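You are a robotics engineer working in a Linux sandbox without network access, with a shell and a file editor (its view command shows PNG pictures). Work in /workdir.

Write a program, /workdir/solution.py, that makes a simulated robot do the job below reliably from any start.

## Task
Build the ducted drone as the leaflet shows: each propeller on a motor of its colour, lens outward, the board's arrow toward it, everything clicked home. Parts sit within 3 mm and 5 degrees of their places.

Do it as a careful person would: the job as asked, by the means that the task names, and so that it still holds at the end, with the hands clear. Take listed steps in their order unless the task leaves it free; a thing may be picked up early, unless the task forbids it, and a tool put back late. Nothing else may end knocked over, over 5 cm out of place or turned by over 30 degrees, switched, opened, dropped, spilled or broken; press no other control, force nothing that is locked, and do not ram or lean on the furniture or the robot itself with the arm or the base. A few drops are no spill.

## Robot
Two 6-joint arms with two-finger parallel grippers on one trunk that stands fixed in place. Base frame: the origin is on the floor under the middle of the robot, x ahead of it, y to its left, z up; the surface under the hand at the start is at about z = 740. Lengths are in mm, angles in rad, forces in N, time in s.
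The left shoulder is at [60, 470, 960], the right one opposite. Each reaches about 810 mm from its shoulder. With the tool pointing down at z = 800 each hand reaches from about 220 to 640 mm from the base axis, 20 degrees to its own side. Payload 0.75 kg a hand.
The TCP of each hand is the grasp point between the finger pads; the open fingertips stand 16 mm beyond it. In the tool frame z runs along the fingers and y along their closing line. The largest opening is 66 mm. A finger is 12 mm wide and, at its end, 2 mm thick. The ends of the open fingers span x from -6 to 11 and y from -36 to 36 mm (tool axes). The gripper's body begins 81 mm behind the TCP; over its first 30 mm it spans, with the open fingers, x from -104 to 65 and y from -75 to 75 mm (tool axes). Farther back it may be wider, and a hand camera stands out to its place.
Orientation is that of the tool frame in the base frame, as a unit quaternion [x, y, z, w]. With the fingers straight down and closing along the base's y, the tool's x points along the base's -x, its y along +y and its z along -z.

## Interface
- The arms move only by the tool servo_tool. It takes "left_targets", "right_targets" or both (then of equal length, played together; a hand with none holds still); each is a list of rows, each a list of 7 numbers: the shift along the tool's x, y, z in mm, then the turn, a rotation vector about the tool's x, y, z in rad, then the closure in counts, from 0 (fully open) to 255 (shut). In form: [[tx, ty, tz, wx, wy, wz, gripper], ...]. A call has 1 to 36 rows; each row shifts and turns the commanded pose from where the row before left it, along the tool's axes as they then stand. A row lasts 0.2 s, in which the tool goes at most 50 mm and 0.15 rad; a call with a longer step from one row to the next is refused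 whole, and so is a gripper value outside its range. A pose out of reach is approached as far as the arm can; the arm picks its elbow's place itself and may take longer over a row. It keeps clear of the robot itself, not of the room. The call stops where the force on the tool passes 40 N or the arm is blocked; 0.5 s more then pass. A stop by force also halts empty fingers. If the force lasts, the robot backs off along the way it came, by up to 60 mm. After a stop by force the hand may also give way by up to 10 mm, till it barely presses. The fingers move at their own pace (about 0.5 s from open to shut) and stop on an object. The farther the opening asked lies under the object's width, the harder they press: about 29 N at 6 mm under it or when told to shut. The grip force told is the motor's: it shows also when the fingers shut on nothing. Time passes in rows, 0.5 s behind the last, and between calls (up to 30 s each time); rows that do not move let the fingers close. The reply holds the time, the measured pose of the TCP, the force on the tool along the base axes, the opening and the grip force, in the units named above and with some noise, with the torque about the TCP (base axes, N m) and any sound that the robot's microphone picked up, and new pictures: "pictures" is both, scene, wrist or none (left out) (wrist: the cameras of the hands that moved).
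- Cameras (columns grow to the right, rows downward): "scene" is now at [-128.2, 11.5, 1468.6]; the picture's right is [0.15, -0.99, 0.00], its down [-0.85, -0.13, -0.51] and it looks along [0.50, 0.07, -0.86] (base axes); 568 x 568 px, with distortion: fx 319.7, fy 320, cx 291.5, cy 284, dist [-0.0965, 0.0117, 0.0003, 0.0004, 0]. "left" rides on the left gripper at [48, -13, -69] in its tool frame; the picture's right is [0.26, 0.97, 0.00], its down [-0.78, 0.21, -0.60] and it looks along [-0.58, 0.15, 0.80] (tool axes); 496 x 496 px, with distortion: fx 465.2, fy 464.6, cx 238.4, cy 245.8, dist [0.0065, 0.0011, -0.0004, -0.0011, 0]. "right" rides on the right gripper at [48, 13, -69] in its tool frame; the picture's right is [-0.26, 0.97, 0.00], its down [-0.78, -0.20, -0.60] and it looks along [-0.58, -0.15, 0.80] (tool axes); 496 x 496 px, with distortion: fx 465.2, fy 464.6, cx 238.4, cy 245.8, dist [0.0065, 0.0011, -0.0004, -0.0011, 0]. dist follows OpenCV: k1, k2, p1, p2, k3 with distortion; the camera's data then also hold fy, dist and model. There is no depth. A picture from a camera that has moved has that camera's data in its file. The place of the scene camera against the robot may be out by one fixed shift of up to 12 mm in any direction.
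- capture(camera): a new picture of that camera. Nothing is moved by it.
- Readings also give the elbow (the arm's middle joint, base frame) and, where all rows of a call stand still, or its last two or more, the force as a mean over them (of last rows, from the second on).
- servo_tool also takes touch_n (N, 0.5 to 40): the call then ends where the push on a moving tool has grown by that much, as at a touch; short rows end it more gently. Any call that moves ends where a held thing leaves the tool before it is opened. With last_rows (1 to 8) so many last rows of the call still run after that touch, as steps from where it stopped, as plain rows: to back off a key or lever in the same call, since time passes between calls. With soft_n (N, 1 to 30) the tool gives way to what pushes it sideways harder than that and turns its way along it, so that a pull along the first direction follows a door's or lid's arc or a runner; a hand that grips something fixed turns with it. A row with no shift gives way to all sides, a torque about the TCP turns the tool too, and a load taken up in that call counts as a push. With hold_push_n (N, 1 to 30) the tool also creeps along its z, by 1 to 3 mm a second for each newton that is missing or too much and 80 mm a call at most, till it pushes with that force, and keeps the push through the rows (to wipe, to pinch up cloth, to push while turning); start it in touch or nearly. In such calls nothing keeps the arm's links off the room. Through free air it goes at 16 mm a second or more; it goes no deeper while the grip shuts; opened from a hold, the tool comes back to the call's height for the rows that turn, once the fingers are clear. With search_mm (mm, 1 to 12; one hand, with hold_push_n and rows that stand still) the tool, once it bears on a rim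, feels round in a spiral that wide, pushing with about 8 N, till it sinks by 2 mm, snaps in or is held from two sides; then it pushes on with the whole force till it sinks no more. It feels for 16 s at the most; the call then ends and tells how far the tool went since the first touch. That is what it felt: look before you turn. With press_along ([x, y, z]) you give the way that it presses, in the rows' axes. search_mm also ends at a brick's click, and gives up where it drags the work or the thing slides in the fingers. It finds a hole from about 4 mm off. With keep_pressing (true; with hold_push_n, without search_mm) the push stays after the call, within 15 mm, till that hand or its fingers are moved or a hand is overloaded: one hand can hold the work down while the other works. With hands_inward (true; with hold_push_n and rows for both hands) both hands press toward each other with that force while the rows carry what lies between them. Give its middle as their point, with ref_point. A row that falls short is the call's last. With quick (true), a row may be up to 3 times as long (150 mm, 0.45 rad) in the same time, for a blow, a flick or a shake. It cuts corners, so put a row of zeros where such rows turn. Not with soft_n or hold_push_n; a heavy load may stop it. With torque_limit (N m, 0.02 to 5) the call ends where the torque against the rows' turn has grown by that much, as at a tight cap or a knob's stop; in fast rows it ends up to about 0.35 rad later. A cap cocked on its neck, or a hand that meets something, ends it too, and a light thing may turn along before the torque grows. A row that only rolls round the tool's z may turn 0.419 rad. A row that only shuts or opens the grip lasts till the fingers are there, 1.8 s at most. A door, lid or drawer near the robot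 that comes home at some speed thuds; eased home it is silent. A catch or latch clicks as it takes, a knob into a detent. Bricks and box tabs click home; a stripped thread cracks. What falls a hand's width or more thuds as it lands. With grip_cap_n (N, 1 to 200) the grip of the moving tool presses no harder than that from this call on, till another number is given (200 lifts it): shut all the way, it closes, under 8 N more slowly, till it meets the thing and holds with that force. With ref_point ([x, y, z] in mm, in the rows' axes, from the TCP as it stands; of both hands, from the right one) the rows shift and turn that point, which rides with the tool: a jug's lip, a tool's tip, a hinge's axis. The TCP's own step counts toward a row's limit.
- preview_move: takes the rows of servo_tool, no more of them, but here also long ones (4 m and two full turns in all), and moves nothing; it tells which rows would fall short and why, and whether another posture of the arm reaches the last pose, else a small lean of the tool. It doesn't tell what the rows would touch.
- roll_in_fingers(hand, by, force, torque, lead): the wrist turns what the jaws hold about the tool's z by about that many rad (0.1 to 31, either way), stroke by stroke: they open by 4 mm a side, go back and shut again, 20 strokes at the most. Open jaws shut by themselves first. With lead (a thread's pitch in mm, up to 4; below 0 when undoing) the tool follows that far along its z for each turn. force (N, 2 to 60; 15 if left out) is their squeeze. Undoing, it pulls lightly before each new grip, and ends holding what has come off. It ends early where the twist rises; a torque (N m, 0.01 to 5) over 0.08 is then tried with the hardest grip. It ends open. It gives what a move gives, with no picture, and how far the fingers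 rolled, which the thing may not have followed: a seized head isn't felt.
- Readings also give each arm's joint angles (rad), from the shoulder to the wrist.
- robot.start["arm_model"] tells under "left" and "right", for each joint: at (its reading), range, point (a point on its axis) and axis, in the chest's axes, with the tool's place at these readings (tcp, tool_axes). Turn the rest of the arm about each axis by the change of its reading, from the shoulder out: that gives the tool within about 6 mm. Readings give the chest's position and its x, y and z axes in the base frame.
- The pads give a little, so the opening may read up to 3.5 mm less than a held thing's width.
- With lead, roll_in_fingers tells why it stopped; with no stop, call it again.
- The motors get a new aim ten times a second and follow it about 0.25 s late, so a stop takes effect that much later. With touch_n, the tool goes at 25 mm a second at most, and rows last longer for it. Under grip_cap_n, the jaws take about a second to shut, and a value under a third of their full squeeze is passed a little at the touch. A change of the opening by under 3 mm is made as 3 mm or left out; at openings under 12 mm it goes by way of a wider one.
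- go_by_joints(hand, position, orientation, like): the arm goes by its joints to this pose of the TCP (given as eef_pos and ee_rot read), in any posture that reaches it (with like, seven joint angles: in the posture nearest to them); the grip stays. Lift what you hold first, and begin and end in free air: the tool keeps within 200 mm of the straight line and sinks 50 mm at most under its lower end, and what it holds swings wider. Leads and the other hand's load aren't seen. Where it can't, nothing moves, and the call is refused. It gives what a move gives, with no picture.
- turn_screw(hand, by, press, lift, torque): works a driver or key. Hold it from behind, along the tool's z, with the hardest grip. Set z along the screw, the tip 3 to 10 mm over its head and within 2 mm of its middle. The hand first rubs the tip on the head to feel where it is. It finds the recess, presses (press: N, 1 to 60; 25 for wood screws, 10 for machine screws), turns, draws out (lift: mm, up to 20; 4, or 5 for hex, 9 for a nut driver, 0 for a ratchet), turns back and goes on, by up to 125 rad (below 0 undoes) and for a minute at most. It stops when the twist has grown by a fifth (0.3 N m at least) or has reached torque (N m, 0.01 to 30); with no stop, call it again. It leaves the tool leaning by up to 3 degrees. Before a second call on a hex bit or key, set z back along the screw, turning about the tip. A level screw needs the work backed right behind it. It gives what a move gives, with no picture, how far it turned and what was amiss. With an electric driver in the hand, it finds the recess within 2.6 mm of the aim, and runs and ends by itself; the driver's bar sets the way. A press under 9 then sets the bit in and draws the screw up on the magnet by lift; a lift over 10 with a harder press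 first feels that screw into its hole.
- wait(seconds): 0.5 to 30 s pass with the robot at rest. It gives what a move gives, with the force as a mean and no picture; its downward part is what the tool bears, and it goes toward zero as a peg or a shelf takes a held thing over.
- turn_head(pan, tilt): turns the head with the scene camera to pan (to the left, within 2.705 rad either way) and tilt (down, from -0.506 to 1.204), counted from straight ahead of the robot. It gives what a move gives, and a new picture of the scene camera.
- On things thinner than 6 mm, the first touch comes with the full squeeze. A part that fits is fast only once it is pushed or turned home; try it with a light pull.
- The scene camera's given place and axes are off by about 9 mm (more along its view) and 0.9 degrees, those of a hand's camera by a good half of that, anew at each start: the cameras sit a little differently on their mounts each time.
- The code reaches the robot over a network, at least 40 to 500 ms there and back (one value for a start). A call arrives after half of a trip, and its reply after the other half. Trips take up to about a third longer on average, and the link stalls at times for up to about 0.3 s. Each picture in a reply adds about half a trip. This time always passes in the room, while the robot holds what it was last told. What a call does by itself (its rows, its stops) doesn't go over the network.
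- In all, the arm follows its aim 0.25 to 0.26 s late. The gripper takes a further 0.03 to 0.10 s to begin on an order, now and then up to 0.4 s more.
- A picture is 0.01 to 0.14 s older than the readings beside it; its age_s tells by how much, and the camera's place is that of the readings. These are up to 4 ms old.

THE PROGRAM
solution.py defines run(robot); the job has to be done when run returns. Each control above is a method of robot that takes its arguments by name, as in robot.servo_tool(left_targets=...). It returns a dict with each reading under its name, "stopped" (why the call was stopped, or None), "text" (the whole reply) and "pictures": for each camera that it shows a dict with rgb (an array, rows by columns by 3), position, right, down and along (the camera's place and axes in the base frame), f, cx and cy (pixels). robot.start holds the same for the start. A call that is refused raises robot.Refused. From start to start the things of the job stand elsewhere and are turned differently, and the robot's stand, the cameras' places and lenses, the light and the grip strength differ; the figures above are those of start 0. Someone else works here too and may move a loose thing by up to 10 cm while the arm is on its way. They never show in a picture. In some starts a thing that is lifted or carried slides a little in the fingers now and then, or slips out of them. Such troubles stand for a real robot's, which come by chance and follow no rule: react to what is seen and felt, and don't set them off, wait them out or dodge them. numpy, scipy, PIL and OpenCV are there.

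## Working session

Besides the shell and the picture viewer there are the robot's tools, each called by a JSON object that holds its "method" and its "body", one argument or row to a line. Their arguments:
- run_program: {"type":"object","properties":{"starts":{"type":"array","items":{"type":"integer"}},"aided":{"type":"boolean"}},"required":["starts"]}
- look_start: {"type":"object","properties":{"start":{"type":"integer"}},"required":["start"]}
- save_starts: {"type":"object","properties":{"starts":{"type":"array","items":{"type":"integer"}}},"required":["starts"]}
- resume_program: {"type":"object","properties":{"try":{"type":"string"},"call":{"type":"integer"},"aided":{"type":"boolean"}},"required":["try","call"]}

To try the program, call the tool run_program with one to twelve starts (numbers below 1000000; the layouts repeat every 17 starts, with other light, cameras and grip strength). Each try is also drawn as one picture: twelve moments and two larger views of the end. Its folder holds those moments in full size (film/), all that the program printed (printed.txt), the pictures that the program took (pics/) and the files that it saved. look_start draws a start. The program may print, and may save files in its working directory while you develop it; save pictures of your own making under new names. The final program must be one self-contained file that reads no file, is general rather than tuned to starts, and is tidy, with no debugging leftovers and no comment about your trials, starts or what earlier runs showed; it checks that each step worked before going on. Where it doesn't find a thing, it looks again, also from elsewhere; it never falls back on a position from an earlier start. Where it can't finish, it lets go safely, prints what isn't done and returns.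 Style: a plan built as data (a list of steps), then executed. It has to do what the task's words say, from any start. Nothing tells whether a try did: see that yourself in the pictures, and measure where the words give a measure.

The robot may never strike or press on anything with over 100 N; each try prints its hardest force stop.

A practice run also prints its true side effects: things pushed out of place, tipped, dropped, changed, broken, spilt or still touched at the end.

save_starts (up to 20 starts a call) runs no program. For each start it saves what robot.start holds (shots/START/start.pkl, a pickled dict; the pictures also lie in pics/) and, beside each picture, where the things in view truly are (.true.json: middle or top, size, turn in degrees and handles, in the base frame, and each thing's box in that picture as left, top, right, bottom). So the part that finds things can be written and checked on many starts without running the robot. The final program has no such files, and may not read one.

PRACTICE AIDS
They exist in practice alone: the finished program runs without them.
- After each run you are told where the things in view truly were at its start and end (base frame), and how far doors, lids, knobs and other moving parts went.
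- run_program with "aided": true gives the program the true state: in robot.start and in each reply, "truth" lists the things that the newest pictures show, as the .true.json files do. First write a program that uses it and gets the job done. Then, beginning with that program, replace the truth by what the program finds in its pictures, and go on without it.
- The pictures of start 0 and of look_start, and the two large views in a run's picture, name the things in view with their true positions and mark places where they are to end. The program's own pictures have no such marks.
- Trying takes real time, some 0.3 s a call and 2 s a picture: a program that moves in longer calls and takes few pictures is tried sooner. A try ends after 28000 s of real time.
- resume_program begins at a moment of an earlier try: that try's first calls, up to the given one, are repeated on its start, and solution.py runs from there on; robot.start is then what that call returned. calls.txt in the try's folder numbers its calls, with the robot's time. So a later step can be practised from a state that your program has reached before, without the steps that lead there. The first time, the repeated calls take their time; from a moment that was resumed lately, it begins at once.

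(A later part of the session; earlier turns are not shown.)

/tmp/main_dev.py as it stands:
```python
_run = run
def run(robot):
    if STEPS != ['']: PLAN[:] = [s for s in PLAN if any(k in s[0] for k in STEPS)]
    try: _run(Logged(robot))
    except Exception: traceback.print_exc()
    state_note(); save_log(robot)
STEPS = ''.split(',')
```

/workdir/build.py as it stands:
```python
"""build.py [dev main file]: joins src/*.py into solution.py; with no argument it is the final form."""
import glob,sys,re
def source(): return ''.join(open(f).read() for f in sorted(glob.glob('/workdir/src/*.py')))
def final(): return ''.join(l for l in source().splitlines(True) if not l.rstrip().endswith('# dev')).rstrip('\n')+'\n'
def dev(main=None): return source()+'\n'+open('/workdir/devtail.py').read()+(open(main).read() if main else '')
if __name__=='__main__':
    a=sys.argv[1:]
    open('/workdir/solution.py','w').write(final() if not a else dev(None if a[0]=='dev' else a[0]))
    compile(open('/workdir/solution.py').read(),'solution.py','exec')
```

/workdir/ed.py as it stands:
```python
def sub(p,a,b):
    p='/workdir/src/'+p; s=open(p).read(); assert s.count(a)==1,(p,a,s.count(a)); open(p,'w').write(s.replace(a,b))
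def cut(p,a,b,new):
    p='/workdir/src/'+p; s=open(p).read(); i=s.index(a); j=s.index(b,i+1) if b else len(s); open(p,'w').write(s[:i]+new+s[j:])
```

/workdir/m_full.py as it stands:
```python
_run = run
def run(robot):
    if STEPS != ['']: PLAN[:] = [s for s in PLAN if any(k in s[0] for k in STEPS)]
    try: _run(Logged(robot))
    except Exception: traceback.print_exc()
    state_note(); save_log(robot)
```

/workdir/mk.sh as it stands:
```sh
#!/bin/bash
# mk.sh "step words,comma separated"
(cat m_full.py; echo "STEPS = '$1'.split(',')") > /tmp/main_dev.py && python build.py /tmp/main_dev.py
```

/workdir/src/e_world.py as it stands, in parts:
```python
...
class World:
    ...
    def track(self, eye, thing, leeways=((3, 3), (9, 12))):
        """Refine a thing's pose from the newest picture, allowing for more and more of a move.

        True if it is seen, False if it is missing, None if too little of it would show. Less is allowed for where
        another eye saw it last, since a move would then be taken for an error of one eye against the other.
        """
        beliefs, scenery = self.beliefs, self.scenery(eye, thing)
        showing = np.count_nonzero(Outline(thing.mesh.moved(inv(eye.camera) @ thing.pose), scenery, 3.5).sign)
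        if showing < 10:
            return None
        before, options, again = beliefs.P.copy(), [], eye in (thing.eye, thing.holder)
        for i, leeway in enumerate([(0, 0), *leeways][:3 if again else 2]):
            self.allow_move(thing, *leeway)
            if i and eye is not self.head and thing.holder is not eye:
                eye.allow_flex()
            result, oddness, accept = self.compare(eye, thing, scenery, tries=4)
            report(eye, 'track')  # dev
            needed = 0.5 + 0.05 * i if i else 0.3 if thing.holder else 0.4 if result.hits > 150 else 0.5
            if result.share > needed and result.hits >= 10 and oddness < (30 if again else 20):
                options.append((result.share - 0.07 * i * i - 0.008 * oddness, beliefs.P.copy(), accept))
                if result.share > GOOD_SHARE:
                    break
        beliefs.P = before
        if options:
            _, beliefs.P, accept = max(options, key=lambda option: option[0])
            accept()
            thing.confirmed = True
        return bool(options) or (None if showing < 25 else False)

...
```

View /workdir/v/m.png

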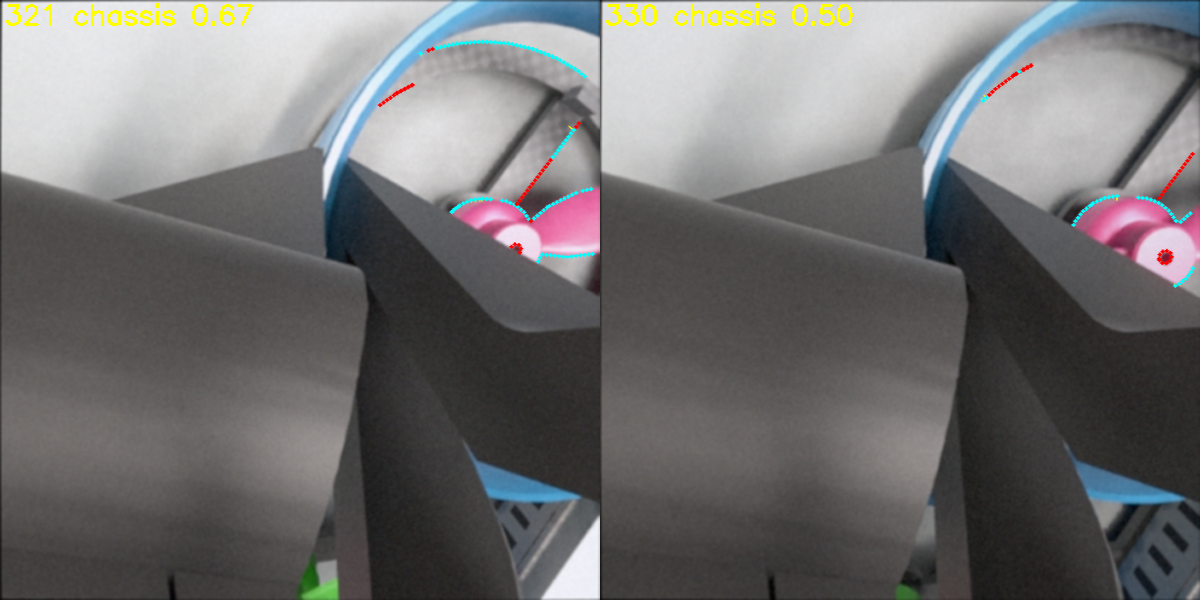

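```bash
cd /workdir; cat > t39.py <<'EOF'
import re,glob,sys,numpy as np,collections
C=collections.Counter()
for f in sorted(sum([glob.glob('runs/%s_*/notes.txt'%p) for p in sys.argv[1:]],[])):
    step='';seq=[]
    def flush(ok):
        global seq
        if seq and 'duct' in step:
            C[(seq[-1][1],ok)]+=1
            if not ok or seq[-1][1]>=23: print(f[5:-10],step,ok,[(c,p,round(z,1),fo,g) for c,p,z,fo,g in seq])
        seq=[]
    heard=False
    for l in open(f):
        if 'STEP' in l: flush(heard); step=l.split('STEP')[1].split('time')[0].strip(); heard=False
        if 'heard: snap' in l: heard=True
        m=re.match(r'\s*(\d+)\s+pressed (\d+) \[(.*?)\] \[(.*?)\] (\S+)',l)
        if m:
            if int(m[2])==7: C[7,heard]+='duct' in step; continue
            seq.append((int(m[1]),int(m[2]),float(m[3].split()[2]),[round(float(v)) for v in m[4].split()],float(m[5])))
        if 'SETBACK' in l: flush(heard)
print(sorted(C.items()))
EOF
python t39.py 030 031 032; sed -n 1,101p src/f_choosing.py
```

```text
030_start110 fit duct 4 True [(372, 11, 761.4, [2, 4, 13], 65.0), (373, 17, 760.9, [5, 12, 19], 64.8), (374, 23, 759.6, [9, 20, 24], 64.6)]
030_start111 fit duct 1 True [(223, 11, 761.7, [0, 1, 14], 65.0), (224, 17, 760.5, [4, 8, 20], 64.5), (225, 23, 759.3, [2, 4, 22], 64.2)]
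030_start111 fit duct 3 True [(294, 11, 760.9, [1, 2, 16], 65.0), (295, 17, 760.7, [-2, -1, 18], 64.7), (296, 23, 759.3, [5, 6, 23], 64.5)]
030_start111 fit duct 4 True [(330, 11, 761.2, [-2, 2, 14], 65.0), (331, 17, 760.7, [2, -3, 19], 64.5), (332, 23, 759.1, [7, -7, 26], 64.0)]
030_start112 fit duct 1 True [(210, 11, 759.5, [5, 8, 17], 64.8), (211, 17, 758.7, [6, 9, 20], 64.3), (212, 23, 757.5, [8, 15, 24], 63.9)]
030_start112 fit duct 4 True [(313, 11, 760.1, [4, -6, 14], 65.0), (314, 17, 759.4, [5, -5, 20], 64.7), (315, 23, 758.3, [9, -11, 26], 64.3)]
030_start113 fit duct 1 True [(205, 11, 760.7, [1, 3, 17], 64.8), (206, 17, 759.9, [2, 3, 20], 64.5), (207, 23, 758.8, [6, 8, 24], 64.0)]
030_start113 fit duct 4 True [(306, 11, 760.0, [0, 0, 15], 64.8), (307, 17, 759.7, [0, 0, 19], 64.8), (308, 23, 758.4, [6, -5, 24], 64.3)]
030_start114 fit duct 3 True [(272, 11, 759.7, [2, 1, 16], 65.0), (273, 17, 758.9, [2, 1, 19], 64.5), (274, 23, 757.6, [6, 9, 26], 64.2)]
030_start114 fit duct 4 False [(325, 11, 762.9, [-1, -1, 14], 65.0), (326, 17, 762.4, [3, 4, 20], 64.7), (327, 23, 762.1, [8, 8, 25], 64.5), (328, 29, 761.3, [7, 8, 30], 64.0)]
030_start115 fit duct 2 True [(259, 11, 761.6, [0, -1, 16], 65.1), (260, 17, 760.9, [1, 1, 19], 64.9), (261, 23, 760.3, [1, 0, 23], 64.5)]
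030_start115 fit duct 3 True [(295, 11, 760.7, [-2, 1, 15], 64.9), (296, 17, 759.9, [3, -4, 19], 64.3), (297, 23, 758.6, [5, -7, 23], 63.8)]
030_start115 fit duct 4 True [(328, 11, 760.7, [5, 13, 15], 64.9), (329, 17, 760.1, [8, 16, 18], 64.7), (330, 23, 758.9, [1, 5, 20], 64.3)]
030_start116 fit duct 1 True [(215, 11, 760.7, [0, 0, 12], 64.8), (216, 17, 759.6, [2, 4, 18], 64.5), (217, 23, 758.4, [7, 11, 23], 64.3)]
030_start116 fit duct 2 True [(249, 11, 761.5, [2, 9, 14], 65.3), (250, 17, 761.2, [4, 9, 20], 65.1), (251, 23, 760.1, [4, 9, 22], 64.5)]
030_start117 fit duct 2 True [(262, 11, 759.6, [6, -8, 16], 65.0), (263, 17, 759.1, [3, -4, 20], 64.7), (264, 23, 757.9, [4, -2, 20], 64.1)]
030_start117 fit duct 3 True [(298, 11, 760.1, [1, 2, 16], 64.7), (299, 17, 759.4, [3, 5, 19], 64.4), (300, 23, 758.0, [4, 8, 23], 64.1)]
030_start118 fit duct 2 False [(275, 11, 760.3, [2, -3, 17], 64.6), (276, 17, 759.8, [3, -5, 19], 64.6), (277, 23, 759.6, [1, -2, 18], 64.2), (278, 29, 759.5, [2, -2, 19], 64.2)]
030_start118 fit duct 2 False [(291, 11, 763.2, [-1, 1, 13], 65.4), (292, 17, 762.3, [1, -1, 17], 65.0), (293, 23, 762.0, [2, -1, 20], 65.0), (294, 29, 761.8, [2, -2, 20], 65.0)]
030_start118 fit duct 2 False [(308, 11, 763.5, [1, 1, 7], 65.4), (309, 17, 762.8, [0, -1, 11], 65.0), (310, 23, 762.1, [2, -3, 17], 65.0), (311, 29, 761.4, [4, -6, 19], 64.6)]
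030_start118 fit duct 3 True [(364, 11, 761.0, [2, 4, 15], 64.6), (365, 17, 759.9, [0, 3, 20], 64.2), (366, 23, 759.1, [4, 7, 24], 64.2)]
030_start119 fit duct 1 True [(213, 11, 760.2, [2, 6, 17], 64.8), (214, 17, 759.6, [2, 5, 20], 64.5), (215, 23, 758.3, [5, 12, 25], 63.9)]
030_start119 fit duct 2 True [(247, 11, 761.1, [-2, 1, 21], 64.8), (248, 17, 760.2, [1, -3, 18], 64.2), (249, 23, 759.1, [4, -5, 21], 63.9), (250, 29, 757.6, [4, -8, 29], 63.5)]
030_start119 fit duct 4 True [(308, 11, 760.3, [0, 0, 14], 64.8), (309, 17, 759.3, [5, -6, 20], 64.2), (310, 23, 758.0, [2, -3, 21], 63.9)]
030_start120 fit duct 2 True [(279, 11, 760.2, [-1, -1, 16], 65.0), (280, 17, 759.7, [0, -1, 20], 64.8), (281, 23, 758.5, [0, -2, 24], 64.6)]
030_start120 fit duct 3 True [(319, 11, 761.4, [-3, 4, 14], 65.2), (320, 17, 760.6, [-2, 1, 19], 65.0), (321, 23, 759.6, [1, -3, 24], 64.8)]
030_start120 fit duct 4 True [(352, 11, 760.7, [1, -3, 14], 65.2), (353, 17, 759.9, [4, -4, 19], 65.0), (354, 23, 758.9, [5, -3, 20], 64.4)]
030_start121 fit duct 2 True [(260, 11, 761.1, [0, -1, 19], 64.7), (261, 17, 759.3, [1, -3, 21], 64.1), (262, 23, 757.8, [5, -9, 20], 63.6), (263, 29, 757.1, [4, -12, 29], 63.7)]
031_start123 fit duct 4 True [(325, 11, 760.8, [-3, -6, 16], 64.8), (326, 17, 760.6, [3, 5, 22], 64.5), (327, 23, 759.3, [0, 1, 26], 64.3)]
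031_start125 fit duct 2 True [(251, 11, 761.6, [2, 5, 17], 65.1), (252, 17, 760.9, [1, 3, 17], 64.7), (253, 23, 759.6, [6, 13, 24], 64.4)]
031_start125 fit duct 3 True [(287, 11, 763.1, [4, 6, 15], 65.1), (288, 17, 762.8, [10, 14, 20], 65.1), (289, 23, 762.2, [8, 13, 25], 65.1)]
031_start128 fit duct 1 True [(213, 11, 760.7, [2, 3, 13], 64.8), (214, 17, 759.6, [3, 7, 18], 64.3), (215, 23, 758.0, [6, 12, 24], 64.1)]
031_start128 fit duct 4 True [(314, 11, 760.7, [6, -7, 19], 65.0), (315, 17, 759.9, [5, -5, 19], 64.6), (316, 23, 759.1, [10, -9, 25], 64.3)]
031_start129 fit duct 2 True [(283, 11, 760.1, [2, -2, 16], 64.6), (284, 17, 759.6, [4, -6, 21], 64.5), (285, 23, 758.4, [5, -10, 23], 64.1)]
031_start129 fit duct 3 True [(313, 11, 760.0, [7, 7, 17], 65.0), (314, 17, 759.7, [7, 8, 20], 64.7), (315, 23, 758.5, [12, 13, 24], 64.5)]
031_start130 fit duct 1 True [(229, 11, 760.4, [2, 4, 16], 65.0), (230, 17, 759.9, [4, 6, 21], 64.7), (231, 23, 758.9, [5, 8, 21], 64.5)]
031_start131 fit duct 1 True [(200, 11, 760.9, [4, 10, 16], 64.7), (201, 17, 760.5, [1, 4, 19], 64.2), (202, 23, 759.0, [4, 8, 24], 63.8)]
031_start131 fit duct 3 True [(274, 11, 760.9, [1, 2, 16], 65.1), (275, 17, 760.0, [5, 9, 21], 64.7), (276, 23, 759.0, [4, 8, 20], 64.2)]
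031_start132 fit duct 2 True [(261, 11, 760.9, [-1, -1, 15], 65.3), (262, 17, 760.4, [2, 4, 20], 65.0), (263, 23, 759.5, [1, 2, 22], 64.5)]
031_start132 fit duct 4 True [(325, 11, 761.4, [2, 5, 14], 64.5), (326, 17, 761.2, [7, 18, 18], 64.5), (327, 23, 760.8, [5, 11, 22], 64.2), (328, 29, 759.6, [11, 24, 26], 63.7)]
032_start122 fit duct 1 False [(240, 11, 763.1, [6, 6, 16], 65.2), (241, 17, 763.4, [16, 13, 20], 64.8), (242, 23, 763.1, [14, 14, 25], 64.8), (243, 29, 763.2, [17, 15, 32], 64.4)]
032_start122 fit duct 1 False [(256, 11, 761.1, [9, 9, 16], 65.2), (257, 17, 760.9, [8, 6, 18], 64.8), (258, 23, 760.8, [10, 9, 24], 64.8), (259, 29, 761.2, [-1, -2, 2], 64.4)]
032_start122 fit duct 3 True [(349, 11, 760.2, [8, -8, 15], 64.8), (350, 17, 759.5, [10, -10, 19], 64.1), (351, 23, 758.3, [5, -4, 19], 63.4)]
032_start126 fit duct 2 True [(266, 11, 760.0, [0, -1, 14], 64.7), (267, 17, 759.1, [8, -10, 18], 64.1), (268, 23, 758.5, [6, -3, 22], 63.8)]
032_start126 fit duct 3 True [(301, 11, 759.6, [0, 0, 16], 64.7), (302, 17, 759.1, [5, 7, 21], 64.4), (303, 23, 758.0, [5, 9, 24], 64.4)]
032_start126 fit duct 4 True [(418, 11, 761.8, [10, 10, 16], 65.0), (419, 17, 761.4, [7, 7, 20], 65.0), (420, 23, 761.3, [9, 8, 24], 65.0), (421, 29, 760.2, [12, 12, 26], 64.4)]
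032_start133 fit duct 2 False [(265, 11, 759.9, [1, 1, 13], 64.4), (266, 17, 759.0, [6, 15, 19], 63.9), (267, 23, 758.6, [3, 8, 22], 63.7), (268, 29, 758.3, [5, 16, 28], 63.5)]
032_start133 fit duct 4 True [(348, 11, 760.0, [5, -6, 17], 64.4), (349, 17, 759.7, [4, -4, 19], 63.9), (350, 23, 758.6, [10, -10, 28], 63.7)]
032_start134 fit duct 1 True [(248, 11, 760.8, [4, -6, 16], 64.9), (249, 17, 760.3, [3, -4, 17], 64.7), (250, 23, 758.5, [8, -14, 24], 63.8)]
032_start134 fit duct 3 True [(317, 11, 761.2, [2, 3, 16], 65.1), (318, 17, 760.2, [0, 1, 18], 64.7), (319, 23, 759.4, [2, 5, 22], 64.5)]
032_start136 fit duct 1 True [(218, 11, 761.1, [4, 7, 17], 65.0), (219, 17, 760.6, [5, 12, 18], 64.3), (220, 23, 758.8, [5, 11, 23], 64.0)]
032_start136 fit duct 2 True [(249, 11, 760.2, [0, 0, 15], 65.6), (250, 17, 759.4, [-1, 1, 19], 65.0), (251, 23, 758.0, [3, -4, 26], 64.6)]
032_start136 fit duct 3 True [(298, 11, 760.7, [5, 7, 17], 65.0), (299, 17, 760.1, [10, 13, 17], 64.3), (300, 23, 759.4, [15, 18, 22], 64.0)]
032_start137 fit duct 1 True [(261, 11, 760.6, [2, 4, 16], 64.7), (262, 17, 760.0, [6, 11, 20], 64.4), (263, 23, 759.1, [7, 12, 24], 64.1)]
032_start137 fit duct 2 True [(295, 11, 761.2, [2, -2, 16], 65.3), (296, 17, 760.2, [2, -5, 19], 64.9), (297, 23, 759.2, [3, -3, 21], 64.5)]
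032_start137 fit duct 4 True [(352, 11, 760.2, [-2, 0, 13], 65.0), (353, 17, 759.4, [4, -5, 19], 64.6), (354, 23, 758.5, [6, -5, 25], 64.4)]
032_start139 fit duct 2 True [(279, 11, 761.2, [3, 3, 18], 65.1), (280, 17, 761.1, [2, 2, 20], 64.9), (281, 23, 759.8, [2, 1, 24], 64.8)]
032_start139 fit duct 3 True [(314, 11, 761.6, [-3, 2, 13], 64.8), (315, 17, 760.3, [1, -2, 19], 64.1), (316, 23, 758.7, [12, -13, 25], 63.2)]
032_start140 fit duct 3 True [(288, 11, 760.5, [7, -7, 17], 64.8), (289, 17, 759.4, [7, -7, 20], 63.8), (290, 23, 757.9, [12, -13, 24], 62.9)]
032_start140 fit duct 4 True [(319, 11, 761.7, [3, 8, 17], 65.0), (320, 17, 761.5, [4, 10, 19], 64.8), (321, 23, 760.6, [2, 8, 21], 64.3)]
032_start141 fit duct 1 True [(229, 11, 762.0, [5, 10, 15], 64.9), (230, 17, 761.8, [7, 16, 18], 64.9), (231, 23, 761.0, [7, 17, 25], 64.8)]
032_start141 fit duct 3 True [(301, 11, 761.2, [1, 2, 15], 65.5), (302, 17, 760.7, [4, 6, 20], 64.9), (303, 23, 759.2, [4, 7, 23], 64.6)]
032_start141 fit duct 4 True [(338, 11, 760.5, [1, 0, 18], 64.9), (339, 17, 759.8, [1, 1, 22], 64.9), (340, 23, 759.0, [-1, -1, 25], 64.6)]
032_start79 fit duct 1 True [(255, 11, 760.0, [1, 1, 14], 64.6), (256, 17, 759.0, [3, 3, 20], 64.4), (257, 23, 757.8, [8, 9, 22], 63.9)]
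032_start79 fit duct 3 True [(326, 11, 760.3, [1, 0, 12], 64.8), (327, 17, 759.2, [14, 14, 19], 64.4), (328, 23, 757.9, [14, 15, 22], 64.1)]
032_start79 fit duct 4 True [(365, 11, 761.2, [2, -2, 14], 64.7), (366, 17, 760.3, [4, -5, 20], 64.1), (367, 23, 758.6, [12, -13, 27], 63.6)]
032_start98 fit duct 3 True [(352, 11, 760.8, [2, -3, 15], 64.8), (353, 17, 759.6, [4, -6, 19], 64.4), (354, 23, 759.0, [6, -8, 25], 64.1)]
[((7, False), 141), ((11, True), 2), ((17, True), 78), ((23, True), 56), ((29, False), 7), ((29, True), 4)]
# ====================================================================== choosing grasps and places
Transfer = namedtuple('Transfer', 'cost arm grasp target')
NO_TRANSFER = Transfer(np.inf, None, None, None)


def room(tip, grasp, gap, points):
    """Roughly how far the nearest of these points is from the hand, leaving out what lies between the pads."""
    x, y, z = apply(inv(tip), points).T
    y, back = np.abs(y), -z
    finger = np.max([x - 5 - 0.2 * back, 0.94 * (-x - 5 - 0.36 * back),
                     0.91 * (y - gap / 2 - 1.7 - 0.45 * back), 2 * z + 2], axis=0)
    finger = np.where(y < grasp.width / 2 + 2, np.maximum(finger, 58 - back), finger)
    camera = np.max([x - 64, -x - 34, y - 75, 66 - back], axis=0)
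    body = np.max([x - 64, -x - 107, y - 75, 97 - back], axis=0)
    return min(finger.min(initial=99), min(camera.min(initial=99), body.min(initial=99)) / 2.5)


@functools.lru_cache
def hand_cloud(gap):
    """Points all over a hand, in its own frame."""
    camera, body = box(20, 22, -100, -68, PLAIN).at(44), box(85, 75, -160, -97, PLAIN).at(-22)
    return join([fingers_shape(gap), camera, body]).cloud()


def leaves_room(hold, grasps):
    """Whether the other hand could take a part by one of these grasps while it is held so."""
    hand = apply(hold.tip, hand_cloud(hold.width))
    return any(room(grasp.tip, grasp, grasp.gap, hand) > 2.5 for grasp in grasps)


def crowding(tip, grasp, gap, points):
    """The cost of a hand being close to the table or to these points."""
    corners = [(64, 0, -66), (64, 75, -97), (64, -75, -97), (-107, 75, -97), (-107, -75, -97)]
    table = apply(tip, corners)[:, 2].min() - TABLE
    free = min(room(tip, grasp, gap, points[np.abs(points - tip[:3, 3]).max(1) < 170]), table / 3)
    return np.inf if free < -4 else 3 * max(4 - free, 0) ** 2 + 300 * (free < -0.5)


def stooping(tips):
    """The cost of the body or the wrist of a hand at these poses being as low as the things on the table."""
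    corners = [(x, y, z, 1) for x in (-107, 64) for y in (-75, 75) for z in (-97, -130)] + [(0, 0, -290, 1)]
    heights = tips[..., 2, :] @ np.transpose(corners) - TABLE
    free = np.minimum(heights[..., :-1].min(-1), heights[..., -1] - 70)
    return np.where(free < 70, np.inf, np.clip(100 - free, 0, None) / 3)


def tips_of(grasps):
    return np.array([grasp.tip for grasp in grasps])


def effort(arm, poses, grasps):
    """The cost of each grasp of a part at each of these poses, for the arm alone.

    A thin wall that curves toward the hand's camera is seen edge on, which tells little of where the part is.
    """
    tips = np.array(poses)[:, None] @ tips_of(grasps)
    edge_on = [grasp.width < 5 and grasp.aside * arm.mount[1, 3] > 200 for grasp in grasps]
    costs = arm.strain(tips) + 0.3 * arm.strain(raised(tips, 60)) + 30 * np.array(edge_on)
    return np.where(tips[..., 2, 2] > -0.7, np.inf, costs)


def grasp_costs(grasps):
    return np.array([grasp.cost for grasp in grasps])


def release_gap(grasp):
    return min(grasp.width + 11, 66)


class Chooser:
    """Chooses grasps, hands and places from what the world knows."""

    def __init__(self, world):
        self.world = world

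    def obstacles(self, *but):
        """Points all over the things on the table."""
        return np.vstack([apply(thing.pose, thing.cloud) for thing in self.world.known(*but) if thing.holder is None])

    def transfer(self, thing, grasps, targets, extra=(0,), without=None):
        """The best empty hand, grasp and target for taking a thing from where it is to one of these poses.

        extra is a further cost for each target, or for each target and grasp.
        """
        points, best, arms = self.obstacles(thing, without), NO_TRANSFER, self.world.empty_arms()
        if not (len(arms) and len(grasps) and len(targets)):
            return best
        here = np.vstack([points, apply(thing.pose, thing.cloud)]) if thing.kind is CHASSIS else points
        costs = np.array([effort(arm, [thing.pose], grasps) + effort(arm, targets, grasps) for arm in arms])
        costs += np.reshape(extra, (len(extra), -1))
        costs += grasp_costs(grasps) + [8 * thing.tried.count(grasp) for grasp in grasps]
        for g in np.nonzero(np.isfinite(costs).any((0, 1)))[0]:
            costs[..., g] += crowding(thing.pose @ grasps[g].tip, grasps[g], grasps[g].gap, here)
        for a, t, g in np.transpose(np.unravel_index(np.argsort(costs, axis=None)[:3000], costs.shape)):
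            if costs[a, t, g] >= best.cost:
                break
            cost = costs[a, t, g] + crowding(targets[t] @ grasps[g].tip, grasps[g], release_gap(grasps[g]), points)
            if cost < best.cost:
                best = Transfer(cost, arms[a], grasps[g], targets[t])
        return best
```

```bash
cd /workdir; cat > e1.py <<'EOF'
from ed import *
sub('e_world.py','''            needed = 0.5 + 0.05 * i if i else 0.3 if thing.holder else 0.4 if result.hits > 150 else 0.5
''','''            sturdy = result.hits > 150 or (again and thing is self.chassis)
            needed = 0.5 + 0.05 * i if i else 0.3 if thing.holder else 0.4 if sturdy else 0.5
''')
EOF
python e1.py; grep -h TEXT runs/02[5-9]_*/notes.txt runs/03*/notes.txt | sed 's/^ *[0-9]* //' | cut -c1-110 | sort | uniq -c | sort -rn | head -20;  grep -h SETBACK runs/02[7-9]_*/notes.txt runs/03*/notes.txt | sed 's/^ *[0-9]* //' | cut -c1-110 | sort | uniq -c | sort -rn | head -30
```

```text
    954 TEXT heard: snap
      1 TEXT stopped in row 6 (right hand): the held thing left the tool; the commanded pose is now the measured one
      1 TEXT stopped in row 5 (right hand): the force on the tool passed its limit at 40 N (the readings are from afte
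      1 TEXT stopped in row 1 (right hand): the force on the tool passed its limit at 40 N (the readings are from afte
      1 TEXT heard: thud
     18 SETBACK the antenna is not where it was 
     16 SETBACK the chassis is not where it was 
     13 SETBACK the chassis is nowhere to be seen 
      4 SETBACK the duct 2 did not click 
      4 SETBACK the canopy is not where it was 
      2 SETBACK the nose camera is not where it was 
      2 SETBACK the left arm cannot reach 
      2 SETBACK the duct 2 lies beside its seat 
      2 SETBACK the duct 1 did not click 
      2 SETBACK the chassis did not stay put when the duct 2 was lifted off it 
      1 SETBACK the right arm cannot reach 
      1 SETBACK the left arm was stopped: left hand out of reach, approached as far as the arm can 
      1 SETBACK the duct 4 is not in its seat 
      1 SETBACK the duct 2 is not where it was 
      1 SETBACK the duct 1 is not where it was 
      1 SETBACK the canopy is nowhere to be seen 
      1 SETBACK the battery is not where it was 
      1 SETBACK the battery does not go into its seat 
```

```bash
cd /workdir; ./mk.sh ""; awk 'length>120 && !/# dev$/ {print FILENAME": "FNR}' src/*.py
```

```text
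(no output)
```

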